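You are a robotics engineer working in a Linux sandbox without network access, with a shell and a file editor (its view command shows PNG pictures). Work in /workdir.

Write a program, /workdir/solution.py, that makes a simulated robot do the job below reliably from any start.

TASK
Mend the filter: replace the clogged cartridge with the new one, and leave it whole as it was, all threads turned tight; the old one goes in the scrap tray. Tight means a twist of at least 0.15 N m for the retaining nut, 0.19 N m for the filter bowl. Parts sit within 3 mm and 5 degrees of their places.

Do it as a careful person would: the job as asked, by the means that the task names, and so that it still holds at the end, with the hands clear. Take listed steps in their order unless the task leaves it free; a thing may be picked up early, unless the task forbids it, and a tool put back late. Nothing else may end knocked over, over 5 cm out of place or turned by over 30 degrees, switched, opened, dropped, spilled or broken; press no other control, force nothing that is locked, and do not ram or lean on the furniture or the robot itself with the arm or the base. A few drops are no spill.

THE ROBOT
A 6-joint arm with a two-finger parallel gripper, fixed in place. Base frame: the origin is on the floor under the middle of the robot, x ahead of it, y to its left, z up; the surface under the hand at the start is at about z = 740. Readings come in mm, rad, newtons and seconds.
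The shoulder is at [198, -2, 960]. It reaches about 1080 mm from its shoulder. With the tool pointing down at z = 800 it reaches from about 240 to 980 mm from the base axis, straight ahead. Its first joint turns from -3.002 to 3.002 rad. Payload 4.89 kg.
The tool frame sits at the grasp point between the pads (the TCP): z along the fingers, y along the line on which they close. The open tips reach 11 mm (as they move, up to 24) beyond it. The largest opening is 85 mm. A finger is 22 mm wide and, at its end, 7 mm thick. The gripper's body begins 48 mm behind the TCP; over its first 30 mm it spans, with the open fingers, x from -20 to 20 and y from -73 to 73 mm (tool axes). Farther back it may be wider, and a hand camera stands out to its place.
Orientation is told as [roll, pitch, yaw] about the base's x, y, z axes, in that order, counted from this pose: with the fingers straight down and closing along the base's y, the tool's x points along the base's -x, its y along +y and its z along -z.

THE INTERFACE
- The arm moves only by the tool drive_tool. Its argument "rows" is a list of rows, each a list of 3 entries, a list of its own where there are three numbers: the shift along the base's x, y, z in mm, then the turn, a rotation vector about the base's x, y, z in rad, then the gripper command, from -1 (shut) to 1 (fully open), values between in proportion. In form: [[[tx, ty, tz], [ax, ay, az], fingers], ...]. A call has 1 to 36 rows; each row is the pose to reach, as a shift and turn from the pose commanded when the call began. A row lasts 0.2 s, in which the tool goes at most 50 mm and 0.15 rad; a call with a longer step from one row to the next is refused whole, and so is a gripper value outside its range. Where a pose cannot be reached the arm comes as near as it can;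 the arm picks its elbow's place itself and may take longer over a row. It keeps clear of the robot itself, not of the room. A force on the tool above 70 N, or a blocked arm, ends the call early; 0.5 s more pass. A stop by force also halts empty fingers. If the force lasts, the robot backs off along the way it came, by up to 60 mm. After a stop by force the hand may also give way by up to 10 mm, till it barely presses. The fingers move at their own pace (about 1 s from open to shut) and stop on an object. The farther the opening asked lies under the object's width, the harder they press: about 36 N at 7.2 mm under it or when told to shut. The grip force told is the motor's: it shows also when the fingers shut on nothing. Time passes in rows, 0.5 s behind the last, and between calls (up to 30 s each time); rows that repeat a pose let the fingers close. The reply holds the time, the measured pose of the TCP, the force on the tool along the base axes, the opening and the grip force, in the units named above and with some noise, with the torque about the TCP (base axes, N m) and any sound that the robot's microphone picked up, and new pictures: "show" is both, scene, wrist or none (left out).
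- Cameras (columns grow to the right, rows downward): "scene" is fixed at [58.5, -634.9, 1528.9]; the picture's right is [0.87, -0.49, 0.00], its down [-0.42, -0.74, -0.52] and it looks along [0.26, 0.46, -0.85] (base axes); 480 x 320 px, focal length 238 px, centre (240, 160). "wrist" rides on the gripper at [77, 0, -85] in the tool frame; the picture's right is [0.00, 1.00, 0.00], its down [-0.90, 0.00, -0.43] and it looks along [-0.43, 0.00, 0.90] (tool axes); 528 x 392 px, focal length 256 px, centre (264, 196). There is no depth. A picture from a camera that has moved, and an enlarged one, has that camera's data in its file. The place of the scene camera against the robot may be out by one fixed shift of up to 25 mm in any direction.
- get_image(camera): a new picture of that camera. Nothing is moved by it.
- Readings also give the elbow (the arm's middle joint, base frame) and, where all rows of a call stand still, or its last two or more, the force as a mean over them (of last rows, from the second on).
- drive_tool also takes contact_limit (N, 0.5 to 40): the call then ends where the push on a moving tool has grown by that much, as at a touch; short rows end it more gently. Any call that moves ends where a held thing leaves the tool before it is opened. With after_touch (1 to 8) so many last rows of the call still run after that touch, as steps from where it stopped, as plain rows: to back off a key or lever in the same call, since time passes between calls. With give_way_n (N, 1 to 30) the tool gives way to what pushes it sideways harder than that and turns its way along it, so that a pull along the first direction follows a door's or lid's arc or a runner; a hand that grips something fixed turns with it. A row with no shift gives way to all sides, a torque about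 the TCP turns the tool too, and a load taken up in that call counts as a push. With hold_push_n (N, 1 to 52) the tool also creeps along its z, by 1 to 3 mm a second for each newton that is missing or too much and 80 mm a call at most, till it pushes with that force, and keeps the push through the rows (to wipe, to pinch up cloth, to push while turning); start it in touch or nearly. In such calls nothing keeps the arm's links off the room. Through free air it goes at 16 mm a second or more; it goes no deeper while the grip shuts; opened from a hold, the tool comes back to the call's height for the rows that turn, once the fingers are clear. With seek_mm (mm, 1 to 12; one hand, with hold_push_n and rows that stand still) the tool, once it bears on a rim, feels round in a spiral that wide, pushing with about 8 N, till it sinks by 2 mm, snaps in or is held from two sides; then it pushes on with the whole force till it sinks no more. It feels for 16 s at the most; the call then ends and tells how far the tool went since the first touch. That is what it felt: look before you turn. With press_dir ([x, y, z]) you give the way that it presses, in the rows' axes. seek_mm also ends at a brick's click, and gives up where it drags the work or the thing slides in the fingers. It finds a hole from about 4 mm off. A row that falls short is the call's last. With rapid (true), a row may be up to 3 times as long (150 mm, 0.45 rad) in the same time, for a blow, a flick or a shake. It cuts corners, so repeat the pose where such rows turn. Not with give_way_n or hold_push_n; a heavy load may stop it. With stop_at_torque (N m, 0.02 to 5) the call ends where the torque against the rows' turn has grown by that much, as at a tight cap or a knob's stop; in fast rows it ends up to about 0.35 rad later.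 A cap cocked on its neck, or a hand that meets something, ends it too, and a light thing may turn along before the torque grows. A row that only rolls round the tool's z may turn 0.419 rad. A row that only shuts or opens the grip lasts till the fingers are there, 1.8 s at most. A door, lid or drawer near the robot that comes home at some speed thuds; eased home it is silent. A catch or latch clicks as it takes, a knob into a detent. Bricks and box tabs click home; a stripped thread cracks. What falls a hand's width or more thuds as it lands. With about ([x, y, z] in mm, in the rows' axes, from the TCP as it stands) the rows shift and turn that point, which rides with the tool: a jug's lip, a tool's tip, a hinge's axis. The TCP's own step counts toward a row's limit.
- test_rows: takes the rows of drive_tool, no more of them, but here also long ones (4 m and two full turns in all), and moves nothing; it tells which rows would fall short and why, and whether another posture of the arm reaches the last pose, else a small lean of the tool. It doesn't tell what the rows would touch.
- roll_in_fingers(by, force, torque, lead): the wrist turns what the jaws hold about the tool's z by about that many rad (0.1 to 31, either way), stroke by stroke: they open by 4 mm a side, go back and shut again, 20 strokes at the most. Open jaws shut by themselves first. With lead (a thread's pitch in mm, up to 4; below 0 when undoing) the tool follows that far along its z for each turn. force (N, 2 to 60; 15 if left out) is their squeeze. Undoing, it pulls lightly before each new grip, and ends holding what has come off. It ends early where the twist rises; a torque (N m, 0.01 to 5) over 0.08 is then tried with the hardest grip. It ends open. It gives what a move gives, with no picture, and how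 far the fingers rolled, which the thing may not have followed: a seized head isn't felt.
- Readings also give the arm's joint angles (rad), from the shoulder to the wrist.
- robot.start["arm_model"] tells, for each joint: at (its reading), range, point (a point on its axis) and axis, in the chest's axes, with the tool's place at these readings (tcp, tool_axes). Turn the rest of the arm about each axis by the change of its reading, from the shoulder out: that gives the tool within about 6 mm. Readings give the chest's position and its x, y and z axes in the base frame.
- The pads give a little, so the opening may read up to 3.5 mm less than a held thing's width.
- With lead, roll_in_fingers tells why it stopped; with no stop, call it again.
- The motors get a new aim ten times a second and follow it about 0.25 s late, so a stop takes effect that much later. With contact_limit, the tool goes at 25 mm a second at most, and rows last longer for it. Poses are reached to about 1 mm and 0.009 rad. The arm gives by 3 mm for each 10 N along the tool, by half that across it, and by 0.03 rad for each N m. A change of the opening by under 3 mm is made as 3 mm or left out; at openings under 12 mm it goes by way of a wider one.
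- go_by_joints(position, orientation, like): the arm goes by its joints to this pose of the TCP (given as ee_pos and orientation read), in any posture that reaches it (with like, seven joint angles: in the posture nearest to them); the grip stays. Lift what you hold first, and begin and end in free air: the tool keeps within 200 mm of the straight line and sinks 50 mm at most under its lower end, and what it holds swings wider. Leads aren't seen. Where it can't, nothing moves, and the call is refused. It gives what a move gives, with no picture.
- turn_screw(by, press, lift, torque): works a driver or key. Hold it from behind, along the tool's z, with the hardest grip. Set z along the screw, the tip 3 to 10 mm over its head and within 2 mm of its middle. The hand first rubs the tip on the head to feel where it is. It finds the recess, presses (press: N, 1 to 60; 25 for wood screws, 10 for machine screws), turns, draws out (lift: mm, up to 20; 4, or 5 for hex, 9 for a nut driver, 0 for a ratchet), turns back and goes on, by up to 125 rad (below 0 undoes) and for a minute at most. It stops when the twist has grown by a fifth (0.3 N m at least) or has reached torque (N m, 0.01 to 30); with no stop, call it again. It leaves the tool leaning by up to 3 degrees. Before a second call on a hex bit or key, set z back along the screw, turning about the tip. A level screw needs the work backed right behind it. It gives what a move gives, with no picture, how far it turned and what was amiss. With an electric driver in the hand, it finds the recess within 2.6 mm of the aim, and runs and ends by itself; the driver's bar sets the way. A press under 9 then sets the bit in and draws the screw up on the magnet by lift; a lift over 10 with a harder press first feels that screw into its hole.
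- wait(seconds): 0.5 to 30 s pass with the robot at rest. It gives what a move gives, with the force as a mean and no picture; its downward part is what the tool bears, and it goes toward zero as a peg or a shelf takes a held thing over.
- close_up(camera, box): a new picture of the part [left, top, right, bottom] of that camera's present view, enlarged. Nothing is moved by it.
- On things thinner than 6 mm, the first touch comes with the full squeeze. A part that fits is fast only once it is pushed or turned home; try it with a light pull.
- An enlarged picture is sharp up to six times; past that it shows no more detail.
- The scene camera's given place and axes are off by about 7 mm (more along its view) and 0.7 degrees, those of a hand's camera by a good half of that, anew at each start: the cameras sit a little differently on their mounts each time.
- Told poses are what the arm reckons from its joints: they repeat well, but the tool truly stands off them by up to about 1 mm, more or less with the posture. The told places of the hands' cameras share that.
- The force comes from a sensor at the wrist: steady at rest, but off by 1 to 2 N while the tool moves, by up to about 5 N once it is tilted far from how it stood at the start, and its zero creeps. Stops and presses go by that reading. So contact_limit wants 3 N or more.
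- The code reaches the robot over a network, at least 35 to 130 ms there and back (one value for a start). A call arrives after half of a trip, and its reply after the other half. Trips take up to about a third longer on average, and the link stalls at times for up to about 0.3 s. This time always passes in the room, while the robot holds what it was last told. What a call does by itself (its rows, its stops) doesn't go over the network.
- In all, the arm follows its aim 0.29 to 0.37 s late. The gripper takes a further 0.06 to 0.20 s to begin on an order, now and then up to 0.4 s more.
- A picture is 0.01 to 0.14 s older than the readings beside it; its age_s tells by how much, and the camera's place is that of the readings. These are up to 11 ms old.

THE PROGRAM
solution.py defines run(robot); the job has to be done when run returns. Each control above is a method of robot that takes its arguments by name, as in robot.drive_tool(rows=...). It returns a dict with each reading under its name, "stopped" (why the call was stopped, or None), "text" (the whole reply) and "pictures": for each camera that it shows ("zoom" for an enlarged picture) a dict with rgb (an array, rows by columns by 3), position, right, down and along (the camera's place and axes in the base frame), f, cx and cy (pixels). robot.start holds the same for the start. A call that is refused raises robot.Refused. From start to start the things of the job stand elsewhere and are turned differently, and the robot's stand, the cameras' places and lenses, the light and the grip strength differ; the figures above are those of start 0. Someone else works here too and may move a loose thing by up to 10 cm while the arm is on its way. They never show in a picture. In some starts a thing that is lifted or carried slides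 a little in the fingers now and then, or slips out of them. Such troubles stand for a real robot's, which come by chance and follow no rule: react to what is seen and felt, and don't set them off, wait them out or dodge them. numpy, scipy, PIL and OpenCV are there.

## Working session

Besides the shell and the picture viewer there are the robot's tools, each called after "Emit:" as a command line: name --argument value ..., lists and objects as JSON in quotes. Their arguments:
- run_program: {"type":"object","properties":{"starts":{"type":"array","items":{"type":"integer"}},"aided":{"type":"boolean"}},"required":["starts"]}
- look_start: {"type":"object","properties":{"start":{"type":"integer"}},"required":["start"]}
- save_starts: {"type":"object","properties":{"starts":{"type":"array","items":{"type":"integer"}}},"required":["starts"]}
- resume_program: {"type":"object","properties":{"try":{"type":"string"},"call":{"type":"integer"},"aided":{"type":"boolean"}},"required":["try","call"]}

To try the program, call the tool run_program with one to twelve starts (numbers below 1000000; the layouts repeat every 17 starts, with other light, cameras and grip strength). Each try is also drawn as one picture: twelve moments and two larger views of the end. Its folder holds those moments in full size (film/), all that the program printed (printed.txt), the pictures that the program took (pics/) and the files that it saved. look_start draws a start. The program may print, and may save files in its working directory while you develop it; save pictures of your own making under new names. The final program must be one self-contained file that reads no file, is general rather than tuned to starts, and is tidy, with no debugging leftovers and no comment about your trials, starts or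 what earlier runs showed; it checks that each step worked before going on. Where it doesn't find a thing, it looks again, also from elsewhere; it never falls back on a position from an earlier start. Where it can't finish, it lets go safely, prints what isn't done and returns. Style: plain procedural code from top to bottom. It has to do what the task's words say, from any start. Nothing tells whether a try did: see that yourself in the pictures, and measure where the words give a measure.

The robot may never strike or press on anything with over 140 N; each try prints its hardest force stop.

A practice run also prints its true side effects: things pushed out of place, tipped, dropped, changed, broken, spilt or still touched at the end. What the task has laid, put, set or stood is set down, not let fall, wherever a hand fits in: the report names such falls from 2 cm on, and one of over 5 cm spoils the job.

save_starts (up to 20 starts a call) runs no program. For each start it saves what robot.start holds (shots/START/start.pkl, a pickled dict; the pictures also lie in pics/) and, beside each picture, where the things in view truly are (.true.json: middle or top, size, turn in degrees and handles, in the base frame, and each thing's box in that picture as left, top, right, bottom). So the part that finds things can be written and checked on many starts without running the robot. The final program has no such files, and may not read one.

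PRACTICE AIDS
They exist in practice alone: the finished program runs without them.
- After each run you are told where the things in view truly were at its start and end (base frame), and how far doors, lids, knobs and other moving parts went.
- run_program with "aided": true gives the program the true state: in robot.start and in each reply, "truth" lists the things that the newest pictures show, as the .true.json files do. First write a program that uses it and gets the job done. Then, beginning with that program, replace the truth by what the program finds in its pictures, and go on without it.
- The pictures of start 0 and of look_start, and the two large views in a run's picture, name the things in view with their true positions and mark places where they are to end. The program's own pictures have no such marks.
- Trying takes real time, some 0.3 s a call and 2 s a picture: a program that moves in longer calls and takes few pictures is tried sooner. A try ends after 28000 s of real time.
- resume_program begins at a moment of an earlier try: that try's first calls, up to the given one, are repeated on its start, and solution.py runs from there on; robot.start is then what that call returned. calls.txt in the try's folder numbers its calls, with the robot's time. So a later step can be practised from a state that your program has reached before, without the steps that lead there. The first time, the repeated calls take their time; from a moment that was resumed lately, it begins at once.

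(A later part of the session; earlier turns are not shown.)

```bash
cd /workdir; sed -n 1,420p dev/src/main.py
```

```text
"""Mends the air filter: strips it down, swaps the cartridge and builds it up again.

Lengths are in mm and angles in rad. A tool pose is [x, y, z, yaw, tilt]. Every part is round, so
its pose is its foot and its axis. Heights on the filter are counted from the table top.
"""
from contextlib import suppress

import cv2
import numpy as np
from scipy.linalg import null_space
from scipy.ndimage import distance_transform_edt, map_coordinates, median_filter
from scipy.optimize import least_squares, minimize
from scipy.spatial.transform import Rotation

UP = np.array([0.0, 0.0, 1.0])
FINGERS_DOWN = np.diag([-1.0, 1.0, -1.0])
ROUGH_TABLE = 740.0
SURVEY_HEIGHT, CLEAR_HEIGHT = 360.0, 135.0
TIP_REACH, FINGER_WIDTH = 23.2, 22.0
CELL, WORK_REACH, MAP_REACH = 5.0, 480.0, 720.0

# drums: (radius, from, to) along the axis; rims: (radius, height) of holes and other sharp circles;
# rests: slants of the axis (degrees) at which the part can rest; mark: height of the coloured spot;
# seat: height of the foot on the filter; grip: TCP above the foot; thread: how far the part screws down;
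# tight: the twist that tells a thread is home, and the most to give it after that.
CARTRIDGE = dict(height=34, radius=13.3, width=26.5, mark=17, seat=67, grip=38, thread=0,
                 drums=[(13.3, 0, 34)], rims=[(8.4, 0), (8.4, 34)], rests=(0, 90))
PARTS = {
    "guard": dict(height=92, radius=25.5, width=51, mark=46, seat=50, grip=75, thread=0,
                  drums=[(25.5, 0, 92)], rims=[(23.5, 0), (7.5, 92)], rests=(0, 90, 180)),
    "bowl": dict(height=100, radius=22, width=44, mark=94, seat=50, grip=73, thread=5, pitch=2, tight=(0.33, 0.45),
                 drums=[(22, 0, 84), (5.4, 88, 96.5)], rims=[(3, 100)], rests=(0, 90)),
    "nut": dict(height=17, radius=11.3, width=22.7, mark=10, seat=112, grip=26.5, thread=6, pitch=1, tight=(0.22, 0.7),
                drums=[(6.5, 0, 5), (11.3, 5, 17)], rims=[(3.1, 0), (3.1, 17)], rests=(0, 42, 90, 180)),
    "baffle": dict(height=11.3, radius=16.5, width=25, mark=6, seat=101, grip=28.5, thread=0,
                   drums=[(16.5, 0, 2.7), (12.5, 2.7, 11.3)], rims=[(3.3, 0), (3.3, 11.3)], rests=(0, 115, 180)),
    "old cartridge": CARTRIDGE,
    "new cartridge": CARTRIDGE,
}
STUD_TOP, BOWL_TOP, TRAY_FLOOR, TRAY_RIM = 123, 150, 4, 24
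GUARD_WINDOWS = 6

# Hue (degrees) and its tolerance, range of saturation, range of brightness relative to the surroundings.
COLOURS = {
    "guard": (215, 22, 0.5, 1, 0.15, 99),
    "bowl": (43, 15, 0.35, 1, 0.4, 99),
    "nut": (357, 14, 0.45, 1, 0.3, 99),
    "baffle": (42, 12, 0.55, 1, 0.4, 99),
    "old cartridge": (28, 14, 0.3, 0.58, 0.2, 1.4),
    "new cartridge": (0, 181, 0, 0.25, 1.22, 99),
    "tray": (21, 10, 0.6, 1, 0.6, 99),
}
DARKER_THAN_TRAY = 0.88

arm = {}
world = {}


class Trouble(Exception):
    """A step did not work."""


class OutOfReach(Trouble):
    """The arm cannot get to a pose."""


# ---------------------------------------------------------------- geometry

def unit(vectors):
    return vectors / np.linalg.norm(vectors, axis=-1, keepdims=True)


def heading(angle):
    return np.array([np.cos(angle), np.sin(angle), 0.0])


def bearing(point):
    return np.arctan2(point[1], point[0])


def wrapped(angle, near=0.0):
    return near + (angle - near + np.pi) % (2 * np.pi) - np.pi


def apart(points, other):
    """Distance seen from above."""
    return np.linalg.norm(np.asarray(points)[..., :2] - np.asarray(other)[..., :2], axis=-1)


def above(point, height):
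    """The point that lies this high over the table, straight over or under the given one."""
    return np.array([point[0], point[1], world["table"] + height])


def tool_axes(yaw, tilt):
    return Rotation.from_euler("yz", [tilt, yaw]).as_matrix() @ FINGERS_DOWN


def middle_of(name, foot, axis):
    return foot + axis * PARTS[name]["height"] / 2


def underside(name, foot, axis):
    """How high the lowest point of a part is over the table."""
    slant = np.linalg.norm(axis[:2])
    return min(foot[2] + z * axis[2] - radius * slant for radius, *ends in PARTS[name]["drums"] for z in ends) - world["table"]


# ---------------------------------------------------------------- moving the arm

def measured():
    """The tool's pose and axes as they were last read."""
    roll, tilt, yaw = arm["reading"]["orientation"]
    pose = np.array([*arm["reading"]["ee_pos"], wrapped(yaw, arm["pose"][3]), tilt])
    return pose, Rotation.from_euler("xyz", [roll, tilt, yaw]).as_matrix() @ FINGERS_DOWN


def step_to(pose):
    """The shift and the turn from the commanded pose to another one."""
    return pose[:3] - arm["pose"][:3], Rotation.from_matrix(tool_axes(*pose[3:]) @ arm["axes"].T).as_rotvec()


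def send(steps, **limits):
    """Runs one call of (shift, turn) rows and returns why it stopped, if it did."""
    fingers = float(np.clip(arm["opening"] / 42.5 - 1, -1, 1))
    rows = [[list(map(float, shift)), list(map(float, turn)), fingers] for shift, turn in steps]
    arm["reading"] = arm["robot"].drive_tool(rows=rows, **limits)
    return arm["reading"]["stopped"]


def check_grip():
    name = arm["holds"]
    if name and (arm["reading"]["grip_width"] < arm["width"] - 9 or "left the tool" in (arm["reading"]["stopped"] or "")):
        arm["holds"] = None
        world["lost at"] = measured()[0][:3]
        raise Trouble(f"the {name} slipped out of the fingers")


def move(place=None, yaw=None, tilt=None, step=35.0, turn=0.13, **limits):
    """Drives the tool along a straight line. Returns whether one of the limits ended the move.

    Rows count from the commanded pose, so arm["pose"] keeps track of that.
    """
    if arm["holds"] not in world["fitted"] and np.abs(measured()[0] - arm["pose"])[:3].max() > 2:
        arm["pose"] = np.array([*measured()[0][:3], *arm["pose"][3:]])
    start = arm["pose"]
    goal = np.array([*(start[:3] if place is None else place),
                     start[3] if yaw is None else yaw, start[4] if tilt is None else tilt])
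    count = int(max(np.linalg.norm((goal - start)[:3]) / step, np.abs(goal - start)[3:].sum() / turn)) + 1
    poses = [*np.linspace(start, goal, count + 1)[1:], goal, goal]
    while poses:
        batch, poses = poses[:24], poses[24:]
        stopped = send(map(step_to, batch), **limits)
        arm["pose"], arm["axes"] = batch[-1], tool_axes(*batch[-1][3:])
        if stopped and "row's line" in stopped:
            way = unit((goal - start)[:3] + 1e-9)
            arm["pose"] = np.array([*(start[:3] + way * (way @ (measured()[0] - start)[:3])), *goal[3:]])
        elif stopped or "out of reach" in arm["reading"]["text"]:
            arm["pose"] = batch[len(batch) // 2]
            arm["pose"], arm["axes"] = measured()
        check_grip()
        if stopped and "left the tool" in stopped:
            return move(goal[:3], *goal[3:], step, turn, **limits)
        if stopped and not limits:
            raise Trouble(f"the arm was stopped ({stopped})")
        if stopped:
            return True
        if np.abs(arm["pose"] - batch[-1])[:3].max() > 8 or np.abs(arm["pose"] - batch[-1])[3:].max() > 0.1:
            raise OutOfReach("the arm cannot reach the place")
    return False


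def can_reach(poses):
    rows = [[list(map(float, shift)), list(map(float, turn)), 1.0] for shift, turn in map(step_to, poses)]
    return "short by" not in arm["robot"].test_rows(rows=rows)["text"]


def set_fingers(opening):
    arm["opening"] = opening
    send([(np.zeros(3), np.zeros(3))] * 3)


def close_on(name, foot=None, axis=UP):
    """Grips a part, and notes its pose in the hand. If no pose is given, it stands at its usual depth in the fingers."""
    part = PARTS[name]
    least, most = [part["height"]] * 2 if abs(axis @ arm["axes"][:, 1]) > 0.7 else (part["width"], 2 * part["radius"])
    set_fingers(0)
    if not least - 4 < arm["reading"]["grip_width"] < most + 4:
        set_fingers(most + 18)
        raise Trouble(f"the fingers did not close on the {name}")
    reach = -part["grip"] * UP if foot is None else foot - arm["pose"][:3]
    arm.update(holds=name, width=arm["reading"]["grip_width"], grasp=np.array([reach, axis]) @ arm["axes"])


def held_pose():
    reach, axis = arm["grasp"] @ arm["axes"].T
    return arm["pose"][:3] + reach, axis


def hang():
    """How far the fingers, or what they hold, reach down under the TCP."""
    return max(arm["pose"][2] - world["table"] - underside(arm["holds"], *held_pose()), 20) if arm["holds"] else 26


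def let_go(gap=16):
    arm["holds"] = None
    set_fingers(arm["width"] + gap)


def feel_down(height, force=4, step=2):
    """Lowers the TCP toward this height over the table. Returns the height of a touch, or None."""
    if move(above(arm["pose"], height), step=step, contact_limit=force):
        return arm["pose"][2] - world["table"]
    return None


def seek():
    """Feels round with a light push till the held part drops over what it stands on. Returns the TCP's height then."""
    send([(np.zeros(3), np.zeros(3))] * 3, hold_push_n=8, seek_mm=5)
    arm["pose"], arm["axes"] = measured()
    check_grip()
    return arm["pose"][2] - world["table"]


def safe_height():
    """The TCP height at which the fingers, and what they hold, pass over the filter and the parts."""
    top = BOWL_TOP if "bowl" in world["fitted"] else STUD_TOP + 6
    return top + 20 + hang()


def rise():
    """Goes up to the safe height. A leaning hand is righted on the way, as soon as it is clear of the parts."""
    if abs(arm["pose"][4]) > 0.05:
        move(above(arm["pose"], max(arm["pose"][2] - world["table"], CLEAR_HEIGHT)), step=15)
        move(tilt=0.0)
    if arm["pose"][2] < world["table"] + safe_height() - 1:
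        move(above(arm["pose"], safe_height()), step=15 if arm["holds"] else 35)


def travel(point, yaw=None, height=None):
    """Goes up and across to stand over a point with the fingers down, or as near as the arm reaches at that height."""
    height = safe_height() if height is None else height
    rise()
    point = point * min(1, np.sqrt(995 ** 2 - (height + 140) ** 2) / apart(point, [0, 0]))
    move(above(point, height), bearing(point) if yaw is None else yaw, 0.0, step=25 if arm["holds"] else 40)


# ---------------------------------------------------------------- pictures

def view_of(picture, correction):
    """A picture with its camera put right by a shift and a turn in the camera's own axes."""
    axes = np.array([picture["right"], picture["down"], picture["along"]], float).T
    return dict(rgb=picture["rgb"], picture=picture, eye=picture["position"] + axes @ correction[:3],
                axes=axes @ Rotation.from_rotvec(correction[3:]).as_matrix(),
                f=picture["f"], centre=np.array([picture["cx"], picture["cy"]]) - 0.5)


def project(view, points):
    local = (points - view["eye"]) @ view["axes"]
    return view["centre"] + view["f"] * local[..., :2] / np.maximum(local[..., 2:], 1)


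def unproject(view, pixels, height):
    flat = (np.asarray(pixels, float) - view["centre"]) / view["f"]
    rays = np.insert(flat, 2, 1.0, axis=-1) @ view["axes"].T
    return view["eye"] + rays * (world["table"] + height - view["eye"][2]) / np.minimum(rays[..., 2:], -1e-3)


def sample(image, pixels):
    at = [pixels[..., 1].ravel(), pixels[..., 0].ravel()]
    return map_coordinates(image.astype(np.float32, copy=False), at, order=1).reshape(pixels.shape[:-1])


def look():
    return view_of(arm["robot"].get_image(camera="wrist")["pictures"]["wrist"], world["correction"])


def look_from(point, height=SURVEY_HEIGHT, yaw=None):
    """A picture from over a point, or from as far as the arm gets on the way there."""
    if not arm["holds"]:
        arm["opening"] = 85
    with suppress(OutOfReach):
        travel(point, yaw, height)
    return look()


def look_closely(point, radius):
    """An enlarged picture of what lies within a radius of a point."""
    pose, axes = measured()
    lens = arm["lens"]
    view = dict(lens, eye=pose[:3] + axes @ lens["eye"], axes=axes @ lens["axes"])
    view["eye"] = view["eye"] + view["axes"] @ world["correction"][:3]
    size = np.array(lens["rgb"].shape[1::-1])
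    half = size / size[1] * np.clip(view["f"] * radius / ((point - view["eye"]) @ view["axes"][:, 2]), 34, size[1] / 2)
    centre = np.clip(project(view, point), half, size - half)
    box = [int(round(edge)) for edge in (*(centre - half), *(centre + half))]
    return view_of(arm["robot"].close_up(camera="wrist", box=box)["pictures"]["zoom"], world["correction"])


def covered(view, bodies):
    """Which pixels are covered by convex bodies, each given by points on it."""
    mask = np.zeros(view["rgb"].shape[:2], np.uint8)
    for points in bodies:
        cv2.fillConvexPoly(mask, cv2.convexHull(np.int32(np.clip(project(view, points), -9999, 9999))), 1)
    return mask > 0


def colour_mask(view, name):
    if "hsv" not in view:
        smooth = cv2.GaussianBlur(view["rgb"].astype(np.float32), (0, 0), 0.7)
        hue, saturation, _ = cv2.split(cv2.cvtColor(smooth / np.float32(world["grey"]), cv2.COLOR_RGB2HSV))
        small = cv2.resize(view["rgb"].max(2), None, fx=64 / view["f"], fy=64 / view["f"], interpolation=cv2.INTER_AREA)
        surroundings = cv2.resize(cv2.medianBlur(small, 21), hue.shape[::-1])
        view["hsv"] = hue, saturation, smooth.max(2) / np.maximum(surroundings, 0.85 * world["grey"].max())
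    hue, saturation, value = view["hsv"]
    middle, spread, pale, vivid, dark, bright = COLOURS[name]
    if name == "old cartridge":
        corners = np.array([above(corner, height) for corner in world["tray"] for height in (0, TRAY_RIM + 5)])
        bright = np.where(covered(view, [corners]), DARKER_THAN_TRAY, bright)
    return ((np.abs((hue - middle + 180) % 360 - 180) < spread) & (saturation >= pale) & (saturation <= vivid)
            & (value > dark) & (value < bright))


def blobs(view, name):
    """The convex outlines of the solid patches of a thing's colour, each with its middle and area in pixels."""
    mask = cv2.morphologyEx(colour_mask(view, name).astype(np.uint8), cv2.MORPH_CLOSE, np.ones((3, 3), np.uint8))
    _, labels, stats, _ = cv2.connectedComponentsWithStats(mask)
    found = []
    for label in np.flatnonzero(stats[1:, cv2.CC_STAT_AREA] > 7) + 1:
        hull = cv2.convexHull(cv2.findNonZero((labels == label).astype(np.uint8))).astype(np.float32)
        pixel, area = middle_and_area(hull)
        if 4 < area < 3 * stats[label, cv2.CC_STAT_AREA]:
            found.append((hull, pixel, area))
    return found


def middle_and_area(hull):
    moments = cv2.moments(hull)
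    return np.array([moments["m10"], moments["m01"]]) / max(moments["m00"], 1e-6), moments["m00"]


def outline(part, foot, axis, eye):
    """Points and tangents along those edges of a part that can be seen from the eye."""
    high = (eye - foot) @ axis
    across = eye - foot - high * axis + [1e-6, 2e-6, 3e-6]
    off = np.linalg.norm(across)
    frame = np.array([across / off, np.cross(axis, across / off), axis])
    points, tangents = [], []
    for radius, z in part["rims"] + [(radius, z) for radius, *ends in part["drums"] for z in ends]:
        for angle in np.linspace(0, 2 * np.pi, int(16 + 2.5 * radius), endpoint=False):
            points.append(radius * heading(angle) + z * UP)
            tangents.append(heading(angle + np.pi / 2))
    for radius, low, top in part["drums"]:
        for z in np.arange(low + 1.5, top - 1, 3) if off > radius else ():
            for side in (-1, 1):
                points.append(radius * heading(side * np.arccos(radius / off)) + z * UP)
                tangents.append(UP)
    points, tangents = np.array(points), np.array(tangents)
    sight = points[:, None] + unit([off, 0, high] - points)[:, None] * np.geomspace(0.7, 90, 24)[:, None]
    seen = np.ones(len(points), bool)
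    for radius, low, top in part["drums"]:
        seen &= ~((apart(sight, [0, 0]) < radius - 0.1) & (sight[..., 2] > low + 0.1) & (sight[..., 2] < top - 0.1)).any(1)
    return foot + points[seen] @ frame, tangents[seen] @ frame


def edge_strength(view, blur, pixels, normals):
    if blur not in view:
        image = cv2.GaussianBlur(np.log(view["rgb"].astype(np.float32) + 25), (0, 0), blur) * blur / 8
        dx, dy = cv2.Sobel(image, cv2.CV_32F, 1, 0), cv2.Sobel(image, cv2.CV_32F, 0, 1)
        view[blur] = [(dx * dx).sum(2), (dx * dy).sum(2), (dy * dy).sum(2)]
    xx, xy, yy = (sample(image, pixels) for image in view[blur])
    nx, ny = normals.T
    return np.sqrt(np.maximum(xx * nx * nx + 2 * xy * nx * ny + yy * ny * ny, 0))


def fit(view, name, foot, axis, shifts, turns=(), blurs=(8, 4, 2, 1)):
    """Moves a part's outline along the given shifts and turns till it lies on the picture's edges.

    Returns the share of the outline that then has an edge under it, the foot and the axis.
    """
    part = PARTS[name]
    shifts = np.reshape(shifts, (-1, 3))
    turns = np.reshape(turns, (-1, 3)) / (part["height"] / 2 + 10)
    count = len(shifts) + len(turns)

    def moved(amounts, points):
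        turn = Rotation.from_rotvec(amounts[len(shifts):] @ turns).as_matrix()
        return middle + (points - middle) @ turn.T + amounts[:len(shifts)] @ shifts

    def cost(amounts):
        return -np.sqrt(edge_strength(view, blur, project(view, moved(amounts, points)), normals) + 0.003).mean()

    for blur in blurs:
        middle = foot + axis * part["height"] / 2
        points, tangents = outline(part, foot, axis, view["eye"])
        pixels = project(view, points)
        inside = (pixels > 3).all(1) & (pixels < np.array(view["rgb"].shape[1::-1]) - 4).all(1)
        if inside.mean() < 0.5:
            return 0.0, foot, axis
        normals = unit(project(view, points + 0.1 * tangents) - pixels)[inside, ::-1] * [1, -1]
        points = points[inside]
        step = blur * np.linalg.norm(middle - view["eye"]) / view["f"]
        simplex = np.vstack([np.zeros(count), step * np.eye(count)])
        best = minimize(cost, simplex[0], method="Nelder-Mead",
                        options=dict(initial_simplex=simplex, xatol=step / 30, fatol=1e-4)).x
        foot, tip = moved(best, np.array([foot, foot + axis]))
        axis = unit(tip - foot)
    across = project(view, moved(best, points)) + np.arange(-8, 9)[:, None, None] * normals
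    profile = edge_strength(view, 1, across, normals)
    peak = profile[6:11].max(0)
    return np.mean((peak >= 0.8 * profile.max(0)) & (peak > 2 * np.median(profile, 0))), foot, axis


# ---------------------------------------------------------------- finding the filter

def guard_sightings(view):
    """Places where a blue patch has the shape of the guard on the filter, the best match first."""
    guard = PARTS["guard"]
    level = guard["seat"] + guard["mark"]
    sightings = []
```

```bash
cd /workdir; sed -n 420,830p dev/src/main.py
```

```text
    sightings = []
    for hull, pixel, area in blobs(view, "guard"):
        seen = unproject(view, pixel, level)
        foot = above(seen, guard["seat"])
        if not 300 < apart(foot, [0, 0]) < 1050:
            continue
        for _ in range(3):
            model = cv2.convexHull(project(view, outline(guard, foot, UP, view["eye"])[0]).astype(np.float32))
            model_pixel, model_area = middle_and_area(model)
            foot = foot + seen - unproject(view, model_pixel, level)
        shared = cv2.intersectConvexConvex(hull, model)[0]
        sightings.append((shared / (area + model_area - shared), foot))
    return [foot for match, foot in sorted(sightings, key=lambda s: -s[0]) if match > 0.4]


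def survey_points(centre):
    ahead, left = heading(bearing(centre)), heading(bearing(centre) + np.pi / 2)
    return [centre + a * ahead + b * left for a, b in ((-220, 140), (-220, -140), (10, -140), (10, 140))]


def swing_to(angle):
    """Takes the hand round the robot in an arc, which keeps the elbow away from the robot's mast."""
    start, radius = bearing(arm["pose"]), max(apart(arm["pose"], [0, 0]), 600)
    for between in np.linspace(start, angle, 1 + int(abs(angle - start) / 0.3))[1:]:
        with suppress(OutOfReach):
            travel(radius * heading(between), height=SURVEY_HEIGHT)


def survey(guess):
    """Takes pictures from high up round a guess. Returns them if they agree that the guard is there."""
    swing_to(bearing(guess))
    views = [look_from(point, yaw=bearing(guess)) for point in survey_points(guess)]
    feet = [foot for view in views for foot in guard_sightings(view)[:2] if apart(foot, guess) < 130]
    if len(feet) < 2 or np.sum(apart(feet, np.median(feet, 0)) < 20) < 2:
        return None
    world["filter"] = np.median(feet, 0)
    return [view["picture"] for view in views]


def find_filter():
    """Starts from what the first pictures show, and sweeps the hand camera round if that fails."""
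    views = [view_of(picture, np.zeros(6)) for picture in arm["robot"].start["pictures"].values()]
    first = bearing(arm["pose"])
    for swing in (0, 0.5, 1.0, 1.5, -0.5, -1.0, -1.5, None):
        for guess in [foot for view in views for foot in guard_sightings(view)[:2]]:
            pictures = survey(guess)
            if pictures:
                return pictures
        if swing is not None:
            angle = np.clip(first - np.sign(first) * swing, -2.6, 2.6)
            swing_to(angle)
            views = [look_from(680 * heading(angle))]
    raise Trouble("the filter was not found")


def solve_camera(pictures):
    """Finds the camera correction and the filter's axis for which all pictures of the guard agree."""
    guard = PARTS["guard"]
    tops = []
    for picture in pictures:
        view = view_of(picture, world["correction"])
        starts = guard_sightings(view)[:1] + [above(world["filter"], guard["seat"])]
        share, foot, _ = max((fit(view, "guard", foot, UP, np.eye(3), blurs=(16, 8, 4, 2, 1)) for foot in starts),
                             key=lambda result: result[0])
        if share > 0.6:
            tops.append((picture, (foot + guard["height"] * UP - view["eye"]) @ view["axes"]))

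    def misfit(unknowns):
        errors = [0.03 * unknowns[2:5], 15 * unknowns[5:]]
        for picture, seen in tops:
            view = view_of(picture, unknowns[2:])
            top = (above(unknowns, guard["seat"] + guard["height"]) - view["eye"]) @ view["axes"]
            errors += [top[:2] * seen[2] / top[2] - seen[:2], [0.2 * (top[2] - seen[2])]]
        return np.concatenate(errors)

    result = least_squares(misfit, [*world["filter"][:2], *world["correction"]])
    if len(tops) < 5 or np.abs(result.fun[6:]).max() > 1.5:
        raise Trouble("the pictures of the guard do not agree")
    world["filter"], world["correction"] = above(result.x, 0), result.x[2:]


def window_phase(view, foot):
    """The bearing of the upright guard's windows times their number, which is the same for each of them."""
    foot = fit(view, "guard", foot, UP, np.eye(3), blurs=(16, 8, 4, 2, 1))[1]
    angles = bearing(view["eye"] - foot) + np.radians(np.arange(-44, 45))
    ring = foot + PARTS["guard"]["radius"] * np.array([heading(angle) for angle in angles])
    pixels = project(view, ring + np.arange(32, 64, 2)[:, None, None] * UP)
    wall = np.log(np.transpose([sample(view["rgb"][..., c], pixels).mean(0) for c in range(3)]) + 10)
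    gaps = np.linalg.norm(wall - median_filter(wall, (35, 1), mode="mirror"), axis=1) > 0.22
    return np.angle(gaps @ np.exp(1j * GUARD_WINDOWS * angles))


def touch_guard(force):
    """Presses on the guard's top with the fingertips. Returns how far over its proper height it is then felt."""
    level = PARTS["guard"]["seat"] + PARTS["guard"]["height"] + TIP_REACH
    set_fingers(30)
    touch = feel_down(level - 22, force, step=2 if force < 10 else 1)
    if touch is None:
        raise Trouble("the guard is not where it was seen")
    move(above(world["filter"], level + 15))
    return touch - level


def measure_filter():
    """Uses the guard as a gauge for the hand camera, and touches its top to learn the table's height."""
    guard = PARTS["guard"]
    top = guard["seat"] + guard["height"]
    yaw = bearing(world["filter"])
    view = look_from(world["filter"], top + 110)
    for foot in [foot for foot in guard_sightings(view) if apart(foot, world["filter"]) < 50][:1]:
        share, foot, _ = fit(view, "guard", foot, UP, np.eye(3), blurs=(4, 2, 1))
        if share > 0.6:
            world["table"], world["filter"] = foot[2] - guard["seat"], foot
    pictures = []
    for back, left, height, swing in ((0, 0, 105, 0), (0, 0, 50, 0), (0, 0, 50, 1.4),
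                                      (35, 50, 55, 0), (0, 0, 50, -1.4), (35, -50, 55, 0)):
        point = world["filter"] - back * heading(yaw) + left * heading(yaw + np.pi / 2)
        move(above(point, top + height), yaw + swing)
        pictures.append(look_closely(above(world["filter"], top - 25), 62)["picture"])
    solve_camera(pictures)
    move(above(world["filter"], top + 55), yaw)
    world["table"] += touch_guard(4)
    solve_camera(pictures)
    world["windows"] = window_phase(view_of(pictures[1], world["correction"]), above(world["filter"], guard["seat"]))


# ---------------------------------------------------------------- the table and the room for the hand

def bare_table(view):
    """Which pixels show nothing but the table top."""
    logs = np.log((cv2.GaussianBlur(view["rgb"].astype(np.float32), (0, 0), 1.2) + 5) / np.float32(world["grey"] + 5))
    light = logs.mean(2)
    slope = np.hypot(cv2.Sobel(light, cv2.CV_32F, 1, 0), cv2.Sobel(light, cv2.CV_32F, 0, 1)) / 8
    plain = ((np.abs(logs[..., 0] - logs[..., 2]) < 0.08) & (np.abs(logs[..., 1] - light) < 0.035)
             & (np.abs(light + 0.1) < 0.5) & (slope < 0.025))
    return cv2.morphologyEx(plain.astype(np.uint8), cv2.MORPH_OPEN, np.ones((7, 7), np.uint8))


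def see_tray(view):
    """Notes the tray's corners if the view shows the whole of it."""
    for hull, _, _ in sorted(blobs(view, "tray"), key=lambda blob: -blob[2])[:2]:
        box = cv2.minAreaRect(unproject(view, hull[:, 0], 22)[:, :2].astype(np.float32))
        if np.abs(np.sort(box[1]) - [100, 130]).max() < 14 and apart(box[0], world["filter"]) < WORK_REACH + 100:
            world["tray"] = cv2.boxPoints(box)
            return True
    return False


def map_table(pictures):
    """Learns the table's colour, and where the tray, the new cartridge and all other things are."""
    views = [view_of(picture, world["correction"]) for picture in pictures]
    line = np.arange(-MAP_REACH, MAP_REACH + 1, CELL)
    cells = np.dstack([*np.meshgrid(line, line), np.zeros((len(line),) * 2)]) + above(world["filter"], 0)
    near = cells[(apart(cells, world["filter"]) < 250) & (apart(cells, [0, 0]) < apart(world["filter"], [0, 0]))]
    colours = np.vstack([np.transpose([sample(view["rgb"][..., c], project(view, near)) for c in range(3)]) for view in views])
    colours = colours[colours.min(1) > 0]
    tints = colours / colours.mean(1, keepdims=True)
    world["grey"] = np.median(tints, 0) * np.median(colours.mean(1))
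    bare = np.any([sample(bare_table(view), project(view, cells)) > 0.9 for view in views], 0)
    clutter = cv2.morphologyEx(bare.astype(np.uint8), cv2.MORPH_OPEN, np.ones((7, 7), np.uint8)) == 0
    clutter &= apart(cells, world["filter"]) > 105
    if any(see_tray(view) for view in views):
        clutter &= apart(cells, world["tray"].mean(0)) > 110
    clutter = cv2.morphologyEx(clutter.astype(np.uint8), cv2.MORPH_OPEN, np.ones((15, 15), np.uint8))
    world.update(cells=cells, clutter=distance_transform_edt(clutter) * CELL)
    find("new cartridge", views)
    if "tray" not in world:
        find_tray()


def in_reach(point):
    """Whether the arm gets to a point from the filter without passing over unknown things."""
    line = np.linspace(world["filter"][:2], point[:2], 60)
    depth = sample(world["clutter"], (line - world["cells"][0, 0, :2]) / CELL)
    return 330 < apart(point, [0, 0]) < 990 and apart(point, world["filter"]) < MAP_REACH - 20 and depth.max() < 20


def obstacles(but=None):
    """What the hand has to keep clear of, as upright cylinders: x, y, radius and height.

    The bare table is taken to end in an edge toward the robot, and in tall things behind the filter.
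    """
    x, y, _ = world["filter"]
    stack = (26, BOWL_TOP) if "bowl" in world["fitted"] else (17, STUD_TOP + 6)
    found = [(x, y, 72, 8), (x, y, 42, 52), (x, y, *stack)]
    for name, (foot, axis) in world["loose"].items():
        part = PARTS[name]
        if name != but and abs(axis[2]) > 0.7:
            found.append((*foot[:2], part["radius"], part["height"]))
        elif name != but:
            found += [(*(foot + axis * part["height"] * k)[:2], part["radius"], 2 * part["radius"]) for k in (0.1, 0.5, 0.9)]
    for corner, following in zip(world["tray"], np.roll(world["tray"], 1, 0)):
        found += [(*point, 3, TRAY_RIM) for point in np.linspace(corner, following, 14)]
    border = world["cells"][(world["clutter"] > 0) & (world["clutter"] < 1.2 * CELL)][::3]
    behind = (border - world["filter"]) @ heading(bearing(world["filter"])) > -120
    return np.array(found + [(*point[:2], 0, 265 if tall else -40) for point, tall in zip(border, behind)])


def hand_room(pose, opening, things):
    """The least gap between the obstacles and the hand, the wrist and the camera's line of sight, all taken as balls."""
    half = opening / 2
    balls = [(0, 0, -242, 60), (77, 0, -92, 24), (45, 0, -100, 20), (0, 0, -70, 24), (55, 0, -55, 8), (38, 0, -32, 8)]
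    balls += [(0, 0, z, 47) for z in (-110, -140, -170, -200)]
    for side in (-1, 1):
        balls += [(x, side * (half + 4), z, 5) for x in (-7, 7) for z in (18, 5, -10)]
        balls += [(0, side * (half + 12), -22, 13), (0, side * (half + 18), -42, 15), (0, side * (half / 2 + 32), -65, 21)]
    balls = np.array(balls, float)
    centres = pose[:3] + balls[:, :3] @ tool_axes(*pose[3:]).T
    forearm = bearing(centres[0]) - 0.25
    wrist = centres[0] - 100 * heading(forearm)
    centres = np.vstack([centres, wrist, wrist - 127 * heading(forearm + np.pi / 2)])
    beside = np.maximum(apart(centres[:, None], things) - things[:, 2], 0)
    over = np.maximum(centres[:, 2:] - world["table"] - things[:, 3], 0)
    return (np.hypot(beside, over).min(1) - [*balls[:, 3], 60, 60]).min()


def best_way(ways, name):
    """Of several (place, yaw, opening, drawback), the one with room for the hand and about the usual yaw.

    Returns the room, the place, the yaw and the opening.
    """
    things = obstacles(name)
    rooms = [hand_room(np.array([*place, yaw, 0]), opening, things) for place, yaw, opening, _ in ways]
    best = np.argmax([min(room, 22) + 2 * min(room, 4) - 2 * abs(yaw - bearing(place)) - drawback
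                      for room, (place, yaw, _, drawback) in zip(rooms, ways)])
    return rooms[best], *ways[best][:3]


def any_yaw(place, opening):
    return [(place, bearing(place) + swing, opening, 0) for swing in np.arange(-2.6, 2.3, 0.2)]


def reachable_yaw(yaw, point):
    usual = bearing(point) - 0.2
    return np.clip(wrapped(yaw, usual), usual - 2.7, usual + 2.7)


def free_spots(name):
    """Spots for a part on the table, the best first: close to the filter, with room all round."""
    spots = world["cells"][::4, ::4].reshape(-1, 3)
    radius = apart(spots, [0, 0])
    spots = spots[(radius > 450) & (radius < 860) & (apart(spots, world["tray"].mean(0)) > 100)
                  & (apart(spots, world["filter"]) < WORK_REACH)]
    things = obstacles(name)
    wanted = np.select([things[:, 3] > 200, things[:, 3] > 60], [140, 90], 65)
    lack = np.maximum(wanted - apart(spots[:, None], things) + things[:, 2], 0).max(1)
    cost = apart(spots, world["filter"]) + 0.3 * apart(spots, [0, 0]) + 6 * lack
    return [spot for spot in spots[np.argsort(cost)[:400]] if in_reach(spot)]


def leans(name):
    """How far the hand leans when it grips a part to turn it over, and when it sets it down."""
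    return (-0.78, 1.19) if name == "baffle" else (-np.pi / 6, np.pi / 3)


def turning_place(name):
    """A spot and a yaw at which the hand has room to lean far over to either side."""
    things = obstacles(name)
    first, last = leans(name)
    choices = []
    for spot in world["cells"][::7, ::7].reshape(-1, 3):
        handy = 480 < apart(spot, [0, 0]) < 900 and apart(spot, world["filter"]) < WORK_REACH
        if not (handy and in_reach(spot) and (apart(things, spot) - things[:, 2]).min() > 70):
            continue
        for yaw in bearing(spot) - 0.25 + np.array([-1.8, -1.15, -0.5, 0.5, 1.15, 1.8]):
            if apart(spot + 240 * heading(yaw), [0, 0]) < 990:
                poses = [np.array([*above(spot + 20 * tilt * heading(yaw), 25), yaw, tilt]) for tilt in (first, 0, last / 2, last)]
                room = min(hand_room(pose, 70, things) for pose in [*poses, poses[1] + [0, 0, 0, np.pi, 0]])
                choices.append((0.04 * apart(spot, world["filter"]) - min(room, 40), poses))
    for _, poses in sorted(choices, key=lambda choice: choice[0])[:30]:
        if can_reach([poses[1] + [0, 0, 200, 0, 0], *poses, poses[-1] + [0, 0, CLEAR_HEIGHT, 0, 0]]):
            return poses[1][:3], poses[1][3]
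    raise Trouble(f"there is no room to stand the {name} up")


# ---------------------------------------------------------------- finding the parts

def patches(view, name):
    """The pixels at which the view shows a patch of about the part's colour and size."""
    part = PARTS[name]
    full = 110 if name == "bowl" else 2 * part["radius"] * max(part["height"], 1.5 * part["radius"])
    found = []
    for hull, pixel, area in blobs(view, name):
        point = unproject(view, pixel, part["radius"])
        size = area * ((point - view["eye"]) @ view["axes"][:, 2] / view["f"]) ** 2
        short, long = sorted(cv2.minAreaRect(hull)[1])
        if 0.15 * full < size < 4 * full and long < 4 * short:
            found.append(pixel)
    return found


def colour_match(view, name, foot, axis):
    """How much of a part's coloured shape shows its colour, and how much of the colour there lies beside the shape."""
    drums = PARTS[name]["drums"][name == "bowl":]
    shape = covered(view, [outline(dict(drums=[drum], rims=[]), foot, axis, view["eye"])[0] for drum in drums])
    off = distance_transform_edt(~shape)[colour_mask(view, name)]
    return np.sum(off == 0) / max(shape.sum(), 1), np.sum((off > 3) & (off < 30)) / max(np.sum(off < 30), 1)


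def shows_colour(view, name, foot, axis):
    return colour_match(view, name, foot, axis)[0] > 0.15


def trial_poses(view, pixel, name, slants, floors, count):
    """Poses with the part's coloured spot at a pixel: for each slant and each floor height, so many directions."""
    poses = []
    for slant in slants:
        for angle in np.linspace(0, 2 * np.pi, count if slant % 180 else 1, endpoint=False):
            axis = np.cos(np.radians(slant)) * UP + np.sin(np.radians(slant)) * heading(angle)
            mark = axis * PARTS[name]["mark"]
            high = mark[2] - underside(name, above([0, 0], 0), axis)
            poses += [(unproject(view, pixel, floor + high) - mark, axis) for floor in floors]
    return poses


def resting_pose(wide, pixel, name):
    """Tries each way in which a part can rest with its coloured spot at a pixel. Returns the best, or None.

    It is first taken to stand or lie on the table. If that fits badly, it may rest askew or on something else.
    """
    part = PARTS[name]
    on_end = [slant for slant in part["rests"] if slant % 180 == 0]
    standing = [(foot + shift * unit(wide["axes"][:, 2] * [1, 1, 0]), axis)
                for foot, axis in trial_poses(wide, pixel, name, on_end, [0], 1) for shift in (0, -5, 5)]
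    lying = trial_poses(wide, pixel, name, [slant for slant in part["rests"] if slant % 180], [0], max(part["mark"] // 2, 12))
    askew = (trial_poses(wide, pixel, name, on_end, [8, 50, 100], 1)
             + trial_poses(wide, pixel, name, (40, 90, 140)[:len(on_end) + 1], [4, 50], 6))
    results = []
    for poses, enough in ((standing, 0.76), (lying, 0.62), (askew, 0)):
        if poses is askew:
            askew += [pose for _, pose in results[:4]]
        else:
            ends = np.vstack([[foot, foot + axis * part["height"]] for foot, axis in poses])
            spread = part["height"] / 4 if poses is standing else apart(ends, ends.mean(0)).max()
            view = look_closely(ends.mean(0), spread + part["radius"] + 12)
        blurs = (4, 2, 1) if name == "bowl" and poses is not standing else (16, 8, 4, 2, 1)
        for foot, axis in poses:
            ways = (np.eye(3), null_space([axis]).T) if poses is askew else (np.eye(3)[:2], [UP] * (poses is lying))
            share, foot, axis = fit(view, name, foot, axis, *ways, blurs=blurs)
            filled, spilt = colour_match(view, name, foot, axis)
            if filled > 0.15 and -5 < underside(name, foot, axis) < STUD_TOP + 10:
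                results.append((share - spilt - 0.08 * (poses is askew), (foot, axis)))
        results.sort(key=lambda result: -result[0])
        if results and results[0][0] > max(enough, 0.55):
            return results[0][1]
    return None


def examine(name, point):
    """Looks for a part from over a point, and notes how it rests.

    The ends of a lying tube look alike from above, so it is taken to point the way in which it was laid down.
    """
    part = PARTS[name]
    view = look_from(point, max(safe_height(), part["height"] + 100), bearing(point) + (0, 1.4, -1.4)[world["failures"] % 3])
    pixels = sorted(patches(view, name), key=lambda pixel: apart(unproject(view, pixel, part["mark"]), point))
    for pixel in pixels[:2]:
        pose = resting_pose(view, pixel, name) if apart(unproject(view, pixel, part["mark"]), point) < 70 else None
        if pose and in_reach(middle_of(name, *pose)):
            foot, axis = pose
            tube = len(part["drums"]) == 1 and abs(axis[2]) < 0.5
            if tube and name in world["loose"] and axis @ world["loose"][name][1] < -0.5:
                foot, axis = foot + axis * part["height"], -axis
            world["loose"][name] = foot, axis
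            return True
    return False


def overviews(last):
    """Views from high up: first over a place, then all round the filter, from two sides."""
    for swing in (0, 1.2):
        for point in [last] + survey_points(world["filter"]):
            yield look_from(point, yaw=bearing(point) + swing)


def find(name, views=()):
    """Finds a part on the table, where it was last or elsewhere."""
    last = middle_of(name, *world["loose"][name]) if name in world["loose"] else world["lost at"]
    if name in world["loose"] and examine(name, last):
        return
    for source in (views, overviews(last)):
        for view in source:
            points = [unproject(view, pixel, PARTS[name]["radius"]) for pixel in patches(view, name)]
            points = sorted(filter(in_reach, points), key=lambda point: (apart(point, world["filter"]) < 80, apart(point, last)))
            if any(examine(name, point) for point in points[:3]):
                return
    raise Trouble(f"the {name} is nowhere to be seen")


def find_tray():
    if not any(see_tray(view) for view in overviews(world["tray"].mean(0) if "tray" in world else world["filter"])):
        raise Trouble("the scrap tray is nowhere to be seen")


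def height_on_filter(name):
    """Looks at the filter. Returns how far over its seat the part is, or None if it is not on there."""
    part = PARTS[name]
    arm["opening"] = 85
    travel(world["filter"], height=max(safe_height(), part["seat"] + part["height"] + 50))
    seat = above(world["filter"], part["seat"])
    view = look_closely(seat + UP * 0.6 * part["height"], part["radius"] + part["height"] / 4 + 12)
    share, foot, _ = max((fit(view, name, seat + UP * lift, UP, [UP, view["axes"][:, 0]], blurs=(4, 2, 1))
                          for lift in (0, part["thread"] + 2)), key=lambda result: result[0])
    lift = foot[2] - seat[2]
    there = share > 0.58 and apart(foot, seat) < 3 and -3.5 < lift < part["thread"] + 6
    return lift if there and shows_colour(view, name, foot, UP) else None


def offset_from_grip(name):
    """How far to the side an upright part is seen from its proper place between the fingers; None if it is not seen.
```

```bash
cd /workdir; sed -n 830,1232p dev/src/main.py
```

```text
    Where a step has failed a few times already, a part that is not seen is left to the sense of touch.
    """
    part = PARTS[name]
    pose, axes = measured()
    foot = pose[:3] + axes[:, 2] * part["grip"]
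    view = look_closely(foot + UP * 0.65 * part["height"], part["radius"] + part["height"] / 5 + 8)
    share, seen, _ = fit(view, name, foot, -axes[:, 2], axes.T[:2], blurs=(16, 8, 4, 2, 1))
    if share > 0.55 or share > 0.35 and shows_colour(view, name, seen, UP):
        return (seen - foot) * [1, 1, 0]
    return np.zeros(3) if world["failures"] > 2 else None


# ---------------------------------------------------------------- handling parts on the table

def stands_on_table(name):
    foot, axis = world["loose"][name]
    return axis[2] > 0.99 and underside(name, foot, axis) < 3


def lift_off(name, force):
    """Lifts a part that has just been gripped, taking care that it is free."""
    world["loose"].pop(name, None)
    world["lost at"] = arm["pose"][:3]
    if move(arm["pose"][:3] + 16 * UP, step=2, contact_limit=force):
        let_go(12)
        raise Trouble(f"the {name} does not come free")


def best_grip(name):
    """How to grip a loose part from above. A lying one is taken across if it can be, or else higher up or by its ends."""
    part = PARTS[name]
    foot, axis = world["loose"][name]
    steep, reach = axis[2] ** 2, part["grip"] - part["height"] / 2
    along = min(reach, 0.3 * part["height"])
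    place = middle_of(name, foot, axis) + axis * axis[2] * along
    place = place + UP * (steep * (reach - along) + (1 - steep) * max(26.5 - part["radius"], 6))
    if steep > 0.95:
        return best_way(any_yaw(place, 2 * part["radius"] + 18), name)
    ways = []
    for yaw in bearing(axis) + np.array([0, np.pi]):
        ways += [(place, reachable_yaw(yaw, place), 2 * part["radius"] + gap, 18 - gap) for gap in (18, 8)]
        if part["height"] > 60:
            ways.append((place + 14 * UP, reachable_yaw(yaw, place), 2 * part["radius"] + 12, 30))
        else:
            ways.append((place, reachable_yaw(yaw + np.pi / 2, place), max(part["height"], 2 * part["radius"]) + 12, 30))
    return best_way(ways, name)


def pick_up(name):
    """Grips a loose part from above, however it rests, and lifts it off."""
    foot, axis = world["loose"][name]
    _, place, yaw, arm["opening"] = best_grip(name)
    level = place[2] - world["table"]
    travel(place, yaw, max(safe_height(), level + 45))
    touch = feel_down(level, step=6)
    if touch is not None and touch > level + 12:
        raise Trouble(f"something is in the way of the {name}")
    if touch is not None:
        move(above(place, touch + 3))
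    elif stands_on_table(name):
        offset = offset_from_grip(name)
        if offset is None or np.linalg.norm(offset) > 6:
            raise Trouble(f"the {name} is no longer where it was")
        move(above(measured()[0][:3] + offset, level))
    close_on(name, foot + (arm["pose"][:3] - place) * [1, 1, 0], axis)
    lift_off(name, 15)


def set_down(floor=0):
    """Lowers the held part till it touches a floor about this high, and lets go. Returns whether that worked.

    After an early touch it is kept. Either something was in the way or it has slid down, as the next try will show.
    """
    expected = floor + hang()
    touch = feel_down(expected + 12, step=6)
    if touch is None:
        touch = feel_down(5)
    if touch is not None:
        arm["grasp"][0] -= (touch - expected) * UP @ arm["axes"]
        if touch < expected + 20:
            world["loose"][arm["holds"]] = held_pose()
            let_go()
    rise()
    return not arm["holds"]


def bring_over(spot, floor=0):
    """Carries the held part over a spot, with the hand turned so that it will have room down there."""
    travel(spot, best_way(any_yaw(above(spot, floor + hang()), arm["width"] + 16), arm["holds"])[2])


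def park(name, shun=()):
    """Sets the held part down on a free spot of the table, well away from the points to shun."""
    tried = []
    for spot in free_spots(name):
        if len(tried) < 4 and all(apart(spot, other) > 70 for other in tried) and all(apart(spot, other) > 130 for other in shun):
            tried.append(spot)
            bring_over(spot)
            if set_down():
                return
    raise Trouble(f"there is no free spot for the {name}")


def get_at(name):
    """Finds a part, and moves the guard or the bowl away if that leaves the hand no room to grip it."""
    find(name)
    for other in ("guard", "bowl"):
        point = middle_of(name, *world["loose"][name])
        close = other != name and other in world["loose"] and apart(middle_of(other, *world["loose"][other]), point) < 115
        if close and best_grip(name)[0] < 4:
            find(other)
            pick_up(other)
            park(other, [point])
            find(name)


def turn_over(name, yaw):
    """Grips a part with the hand leaning one way and sets it down with the hand leaning the other way.

    That is a quarter turn at most, which lays an inverted part on its side and stands a lying one up.
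    The flat baffle is turned further, till it tips onto its face.
    """
    part = PARTS[name]
    foot, axis = world["loose"][name]
    middle, ahead = middle_of(name, foot, axis), heading(yaw)
    first, last = leans(name)
    share = min(np.arccos(max(axis[2], -1)) / (last - first), 1)
    high = middle[2] - world["table"]
    high_after = part["radius"] if axis[2] < -0.99 else part["height"] / 2
    back = 14 if name == "baffle" else max(21 - high_after, 0) * share
    level = max(TIP_REACH * np.cos(first * share) - FINGER_WIDTH / 2 * np.sin(first * share) + 1.6, 2 * high - 20)
    arm["opening"] = 2 * part["radius"] + 18
    travel(middle - back * ahead, yaw)
    move(tilt=first * share)
    touch = feel_down(level, step=4)
    if touch is not None and touch > level + 5:
        raise Trouble(f"something is in the way of the {name}")
    if touch is not None:
        move(arm["pose"][:3] + 3 * UP)
    close_on(name, foot, axis)
    lift_off(name, 15)
    move(above(arm["pose"], 100))
    move(tilt=last * share)
    move(arm["pose"][:3] + (middle - middle_of(name, *held_pose())) * [1, 1, 0])
    set_down()


def stand_up(name):
    """Finds a part and, if it has fallen, gets it to stand upright on the table again."""
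    for _ in range(7):
        get_at(name)
        if stands_on_table(name):
            return
        foot, axis = world["loose"][name]
        spot, yaw = turning_place(name)
        in_place = apart(middle_of(name, foot, axis), spot) < 25 and underside(name, foot, axis) < 3
        if in_place and axis[2] < -0.99:
            turn_over(name, yaw)
        elif in_place and np.cos(bearing(-axis) - yaw) > 0.9:
            turn_over(name, wrapped(bearing(-axis), yaw))
        else:
            pick_up(name)
            travel(spot, yaw if abs(axis[2]) > 0.97 else reachable_yaw(arm["pose"][3] + yaw - bearing(-axis), spot))
            set_down()
        free_hand()
    raise Trouble(f"the {name} does not stay upright")


# ---------------------------------------------------------------- threads

def stroke(name, lift, sense, turn=0.13, **limits):
    """Grips a threaded part that is `lift` over its seat and turns it once, following the thread.

    A sense of 1 undoes it and -1 does it up. Returns the angle turned and whether a limit ended the turn.
    """
    part = PARTS[name]
    usual = bearing(world["filter"])
    place = above(world["filter"], part["seat"] + lift + part["grip"])
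    move(place, usual - 1.35 * sense, 0.0)
    close_on(name)
    if sense < 0:
        move(place - 0.6 * UP)
    start = measured()[0][3]
    stopped = move(arm["pose"][:3] + UP * sense * part["pitch"] * 2.7 / (2 * np.pi), usual + 1.35 * sense, turn=turn, **limits)
    return abs(measured()[0][3] - start), stopped


def unscrew(name, lift):
    """Turns a part till a light pull lifts it. It is then left in the fingers."""
    part = PARTS[name]
    for _ in range(int(2 * np.pi * part["thread"] / part["pitch"] / 2.7) + 9):
        angle, _ = stroke(name, lift, 1)
        lift = min(lift + angle * part["pitch"] / (2 * np.pi), part["thread"])
        place, before = arm["pose"][:3], measured()[0][2]
        move(place + 4 * UP)
        if measured()[0][2] - before > 2.2:
            return
        move(place)
        let_go(12)
    raise Trouble(f"the {name} does not come off its thread")


def screw_down(name, lift):
    """Turns a part down till the twist holds on a fresh grip too, then snugs it with two slow strokes.

    The pads creep on the narrow nut, so it only gets tight by being wound on for long while they slip.
    """
    part = PARTS[name]
    per_rad = part["pitch"] / (2 * np.pi)
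    check, final = part["tight"]
    stopped = False
    for _ in range(int(part["thread"] / per_rad / 2.7) + 9):
        slowly = stopped or lift < 4.5 * per_rad
        held_before = stopped
        angle, stopped = stroke(name, max(lift, 0), -1, 0.05 if slowly else 0.13, stop_at_torque=check)
        let_go(12)
        lift -= angle * per_rad
        if held_before and stopped and angle < 0.4:
            for _ in range(2):
                stroke(name, max(lift, 0), -1, 0.04, stop_at_torque=final)
                let_go(12)
            return
    raise Trouble(f"the {name} does not get tight")


# ---------------------------------------------------------------- the job

def take_off(name, lift):
    """Grips a part on the filter, frees it and lifts it clear."""
    part = PARTS[name]
    arm["opening"] = 2 * part["radius"] + 14
    travel(world["filter"])
    if feel_down(part["seat"] + lift + part["grip"], step=5) is not None:
        raise Trouble(f"something is in the way of the {name}")
    if part["thread"]:
        unscrew(name, lift)
    else:
        close_on(name)
    lift_off(name, 38 if name == "guard" else 12)
    move(above(world["filter"], safe_height()), step=5)


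def line_up_windows():
    """Turns the held guard so that its windows face as they did at first."""
    foot = held_pose()[0]
    phase = window_phase(look_closely(foot + 60 * UP, 52), foot)
    move(yaw=arm["pose"][3] + wrapped(world["windows"] - phase) / GUARD_WINDOWS)


def put_on(name):
    """Lowers the held part onto the filter till it bears on its seat or its thread, and lets go of it there."""
    part = PARTS[name]
    rest = part["seat"] + part["grip"] + (1.5 if name == "guard" else part["thread"])
    travel(world["filter"])
    if name == "guard":
        line_up_windows()
    offset = offset_from_grip(name)
    if offset is None or np.linalg.norm(offset) > 3:
        raise Trouble(f"the {name} has shifted in the fingers")
    move(above(world["filter"] - offset, safe_height()))
    touch = feel_down(rest + 8, force=6, step=4)
    if touch is None:
        touch = feel_down(rest - 7, force=6)
    if touch is not None and touch > rest + 1.5:
        touch = seek()
    if touch is None or touch > rest + 3:
        raise Trouble(f"the {name} did not go onto the filter")
    let_go(12)
    world["fitted"].add(name)


def snap_guard():
    """Presses the guard home, and feels whether it then sits as low as it did at first."""
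    for force in (24, 30, 32):
        travel(world["filter"])
        touch_guard(force)
        if touch_guard(4) < 0.6:
            return
    raise Trouble("the guard does not snap home")


def view_of_tray():
    """Looks at the tray from over it, finding it again if it has been moved."""
    view = look_from(world["tray"].mean(0), 215)
    if see_tray(view):
        return view
    find_tray()
    return look_from(world["tray"].mean(0), 215)


def in_tray(name):
    """Looks whether a part is inside the tray's rim."""
    view = view_of_tray()
    points = [unproject(view, pixel, 20) for pixel in patches(view, name)]
    return any(cv2.pointPolygonTest(world["tray"], tuple(point[:2]), True) > 8 for point in points)


def scrap(name):
    """Sets a part down in the middle of the tray, picking it up first if it has fallen."""
    if not arm["holds"]:
        get_at(name)
        pick_up(name)
    view_of_tray()
    bring_over(world["tray"].mean(0), TRAY_FLOOR)
    if not (set_down(TRAY_FLOOR) and in_tray(name)):
        raise Trouble(f"the {name} is not in the tray")


def size_up(_):
    """One try at finding and measuring the filter and all that is round it."""
    pictures = find_filter()
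    measure_filter()
    world["lost at"] = world["filter"]
    map_table(pictures)


def strip(name):
    """One try at getting a part off the filter: onto the table, or into the tray if it is the old cartridge."""
    lift = None if name in world["loose"] else height_on_filter(name)
    if lift is not None:
        take_off(name, float(np.clip(lift, 0, PARTS[name]["thread"])))
    world["fitted"].discard(name)
    if name != "old cartridge":
        free_hand()
        stand_up(name)
    elif arm["holds"] or world["failures"] < 4 or not in_tray(name):
        scrap(name)


def build(name):
    """One try at getting a part from the table onto its seat, and tight if it has a thread."""
    part = PARTS[name]
    lift = None if name in world["loose"] else height_on_filter(name)
    if lift is None:
        world["fitted"].discard(name)
        stand_up(name)
        pick_up(name)
        put_on(name)
        lift = part["thread"]
    world["fitted"].add(name)
    if part["thread"]:
        screw_down(name, float(np.clip(lift, 0, part["thread"])))
    if name == "guard":
        snap_guard()
    lift = height_on_filter(name)
    if lift is None or lift > 2.8:
        raise Trouble(f"the {name} is not on its seat")


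def free_hand():
    """Leaves a held part on the filter if it is still on there, or else stands it on the table."""
    if arm["holds"] in world["fitted"]:
        let_go(12)
    rise()
    if arm["holds"]:
        park(arm["holds"])


def keep_trying(step, name):
    world["failures"] = 0
    while True:
        try:
            free_hand()
            return step(name)
        except (Trouble, arm["robot"].Refused) as trouble:
            world["failures"] += 1
            if world["failures"] > 8:
                raise
            print(f"Trying again: {trouble}.")


def withdraw():
    """Sets down whatever is still held and takes the hand well clear."""
    with suppress(Trouble):
        free_hand()
    with suppress(Trouble):
        if arm["holds"]:
            feel_down(20, step=3)
            let_go(12)
        travel(arm["pose"][:3], height=300)


def run(robot):
    arm.update(robot=robot, reading=robot.start, pose=np.zeros(5), opening=85, holds=None)
    arm["pose"], arm["axes"] = measured()
    lens = view_of(robot.start["pictures"]["wrist"], np.zeros(6))
    arm["lens"] = dict(lens, eye=(lens["eye"] - arm["pose"][:3]) @ arm["axes"], axes=arm["axes"].T @ lens["axes"])
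    world.clear()
    world.update(table=ROUGH_TABLE, correction=np.zeros(6), grey=np.full(3, 110.0), loose={}, failures=0,
                 fitted={"guard", "bowl", "nut", "baffle", "old cartridge"})
    to_do = [(size_up, "filter")]
    to_do += [(strip, name) for name in ("guard", "bowl", "nut", "baffle", "old cartridge")]
    to_do += [(build, name) for name in ("new cartridge", "baffle", "nut", "bowl", "guard")]
    try:
        while to_do:
            keep_trying(*to_do[0])
            to_do.pop(0)
        print("The filter has its new cartridge and is whole and tight; the old one is in the tray.")
    except (Trouble, robot.Refused) as trouble:
        verbs = {size_up: "measuring", strip: "taking off", build: "fitting"}
        print(f"Stopped because {trouble}. Not done: {', '.join(f'{verbs[step]} the {name}' for step, name in to_do)}.")
    withdraw()
```

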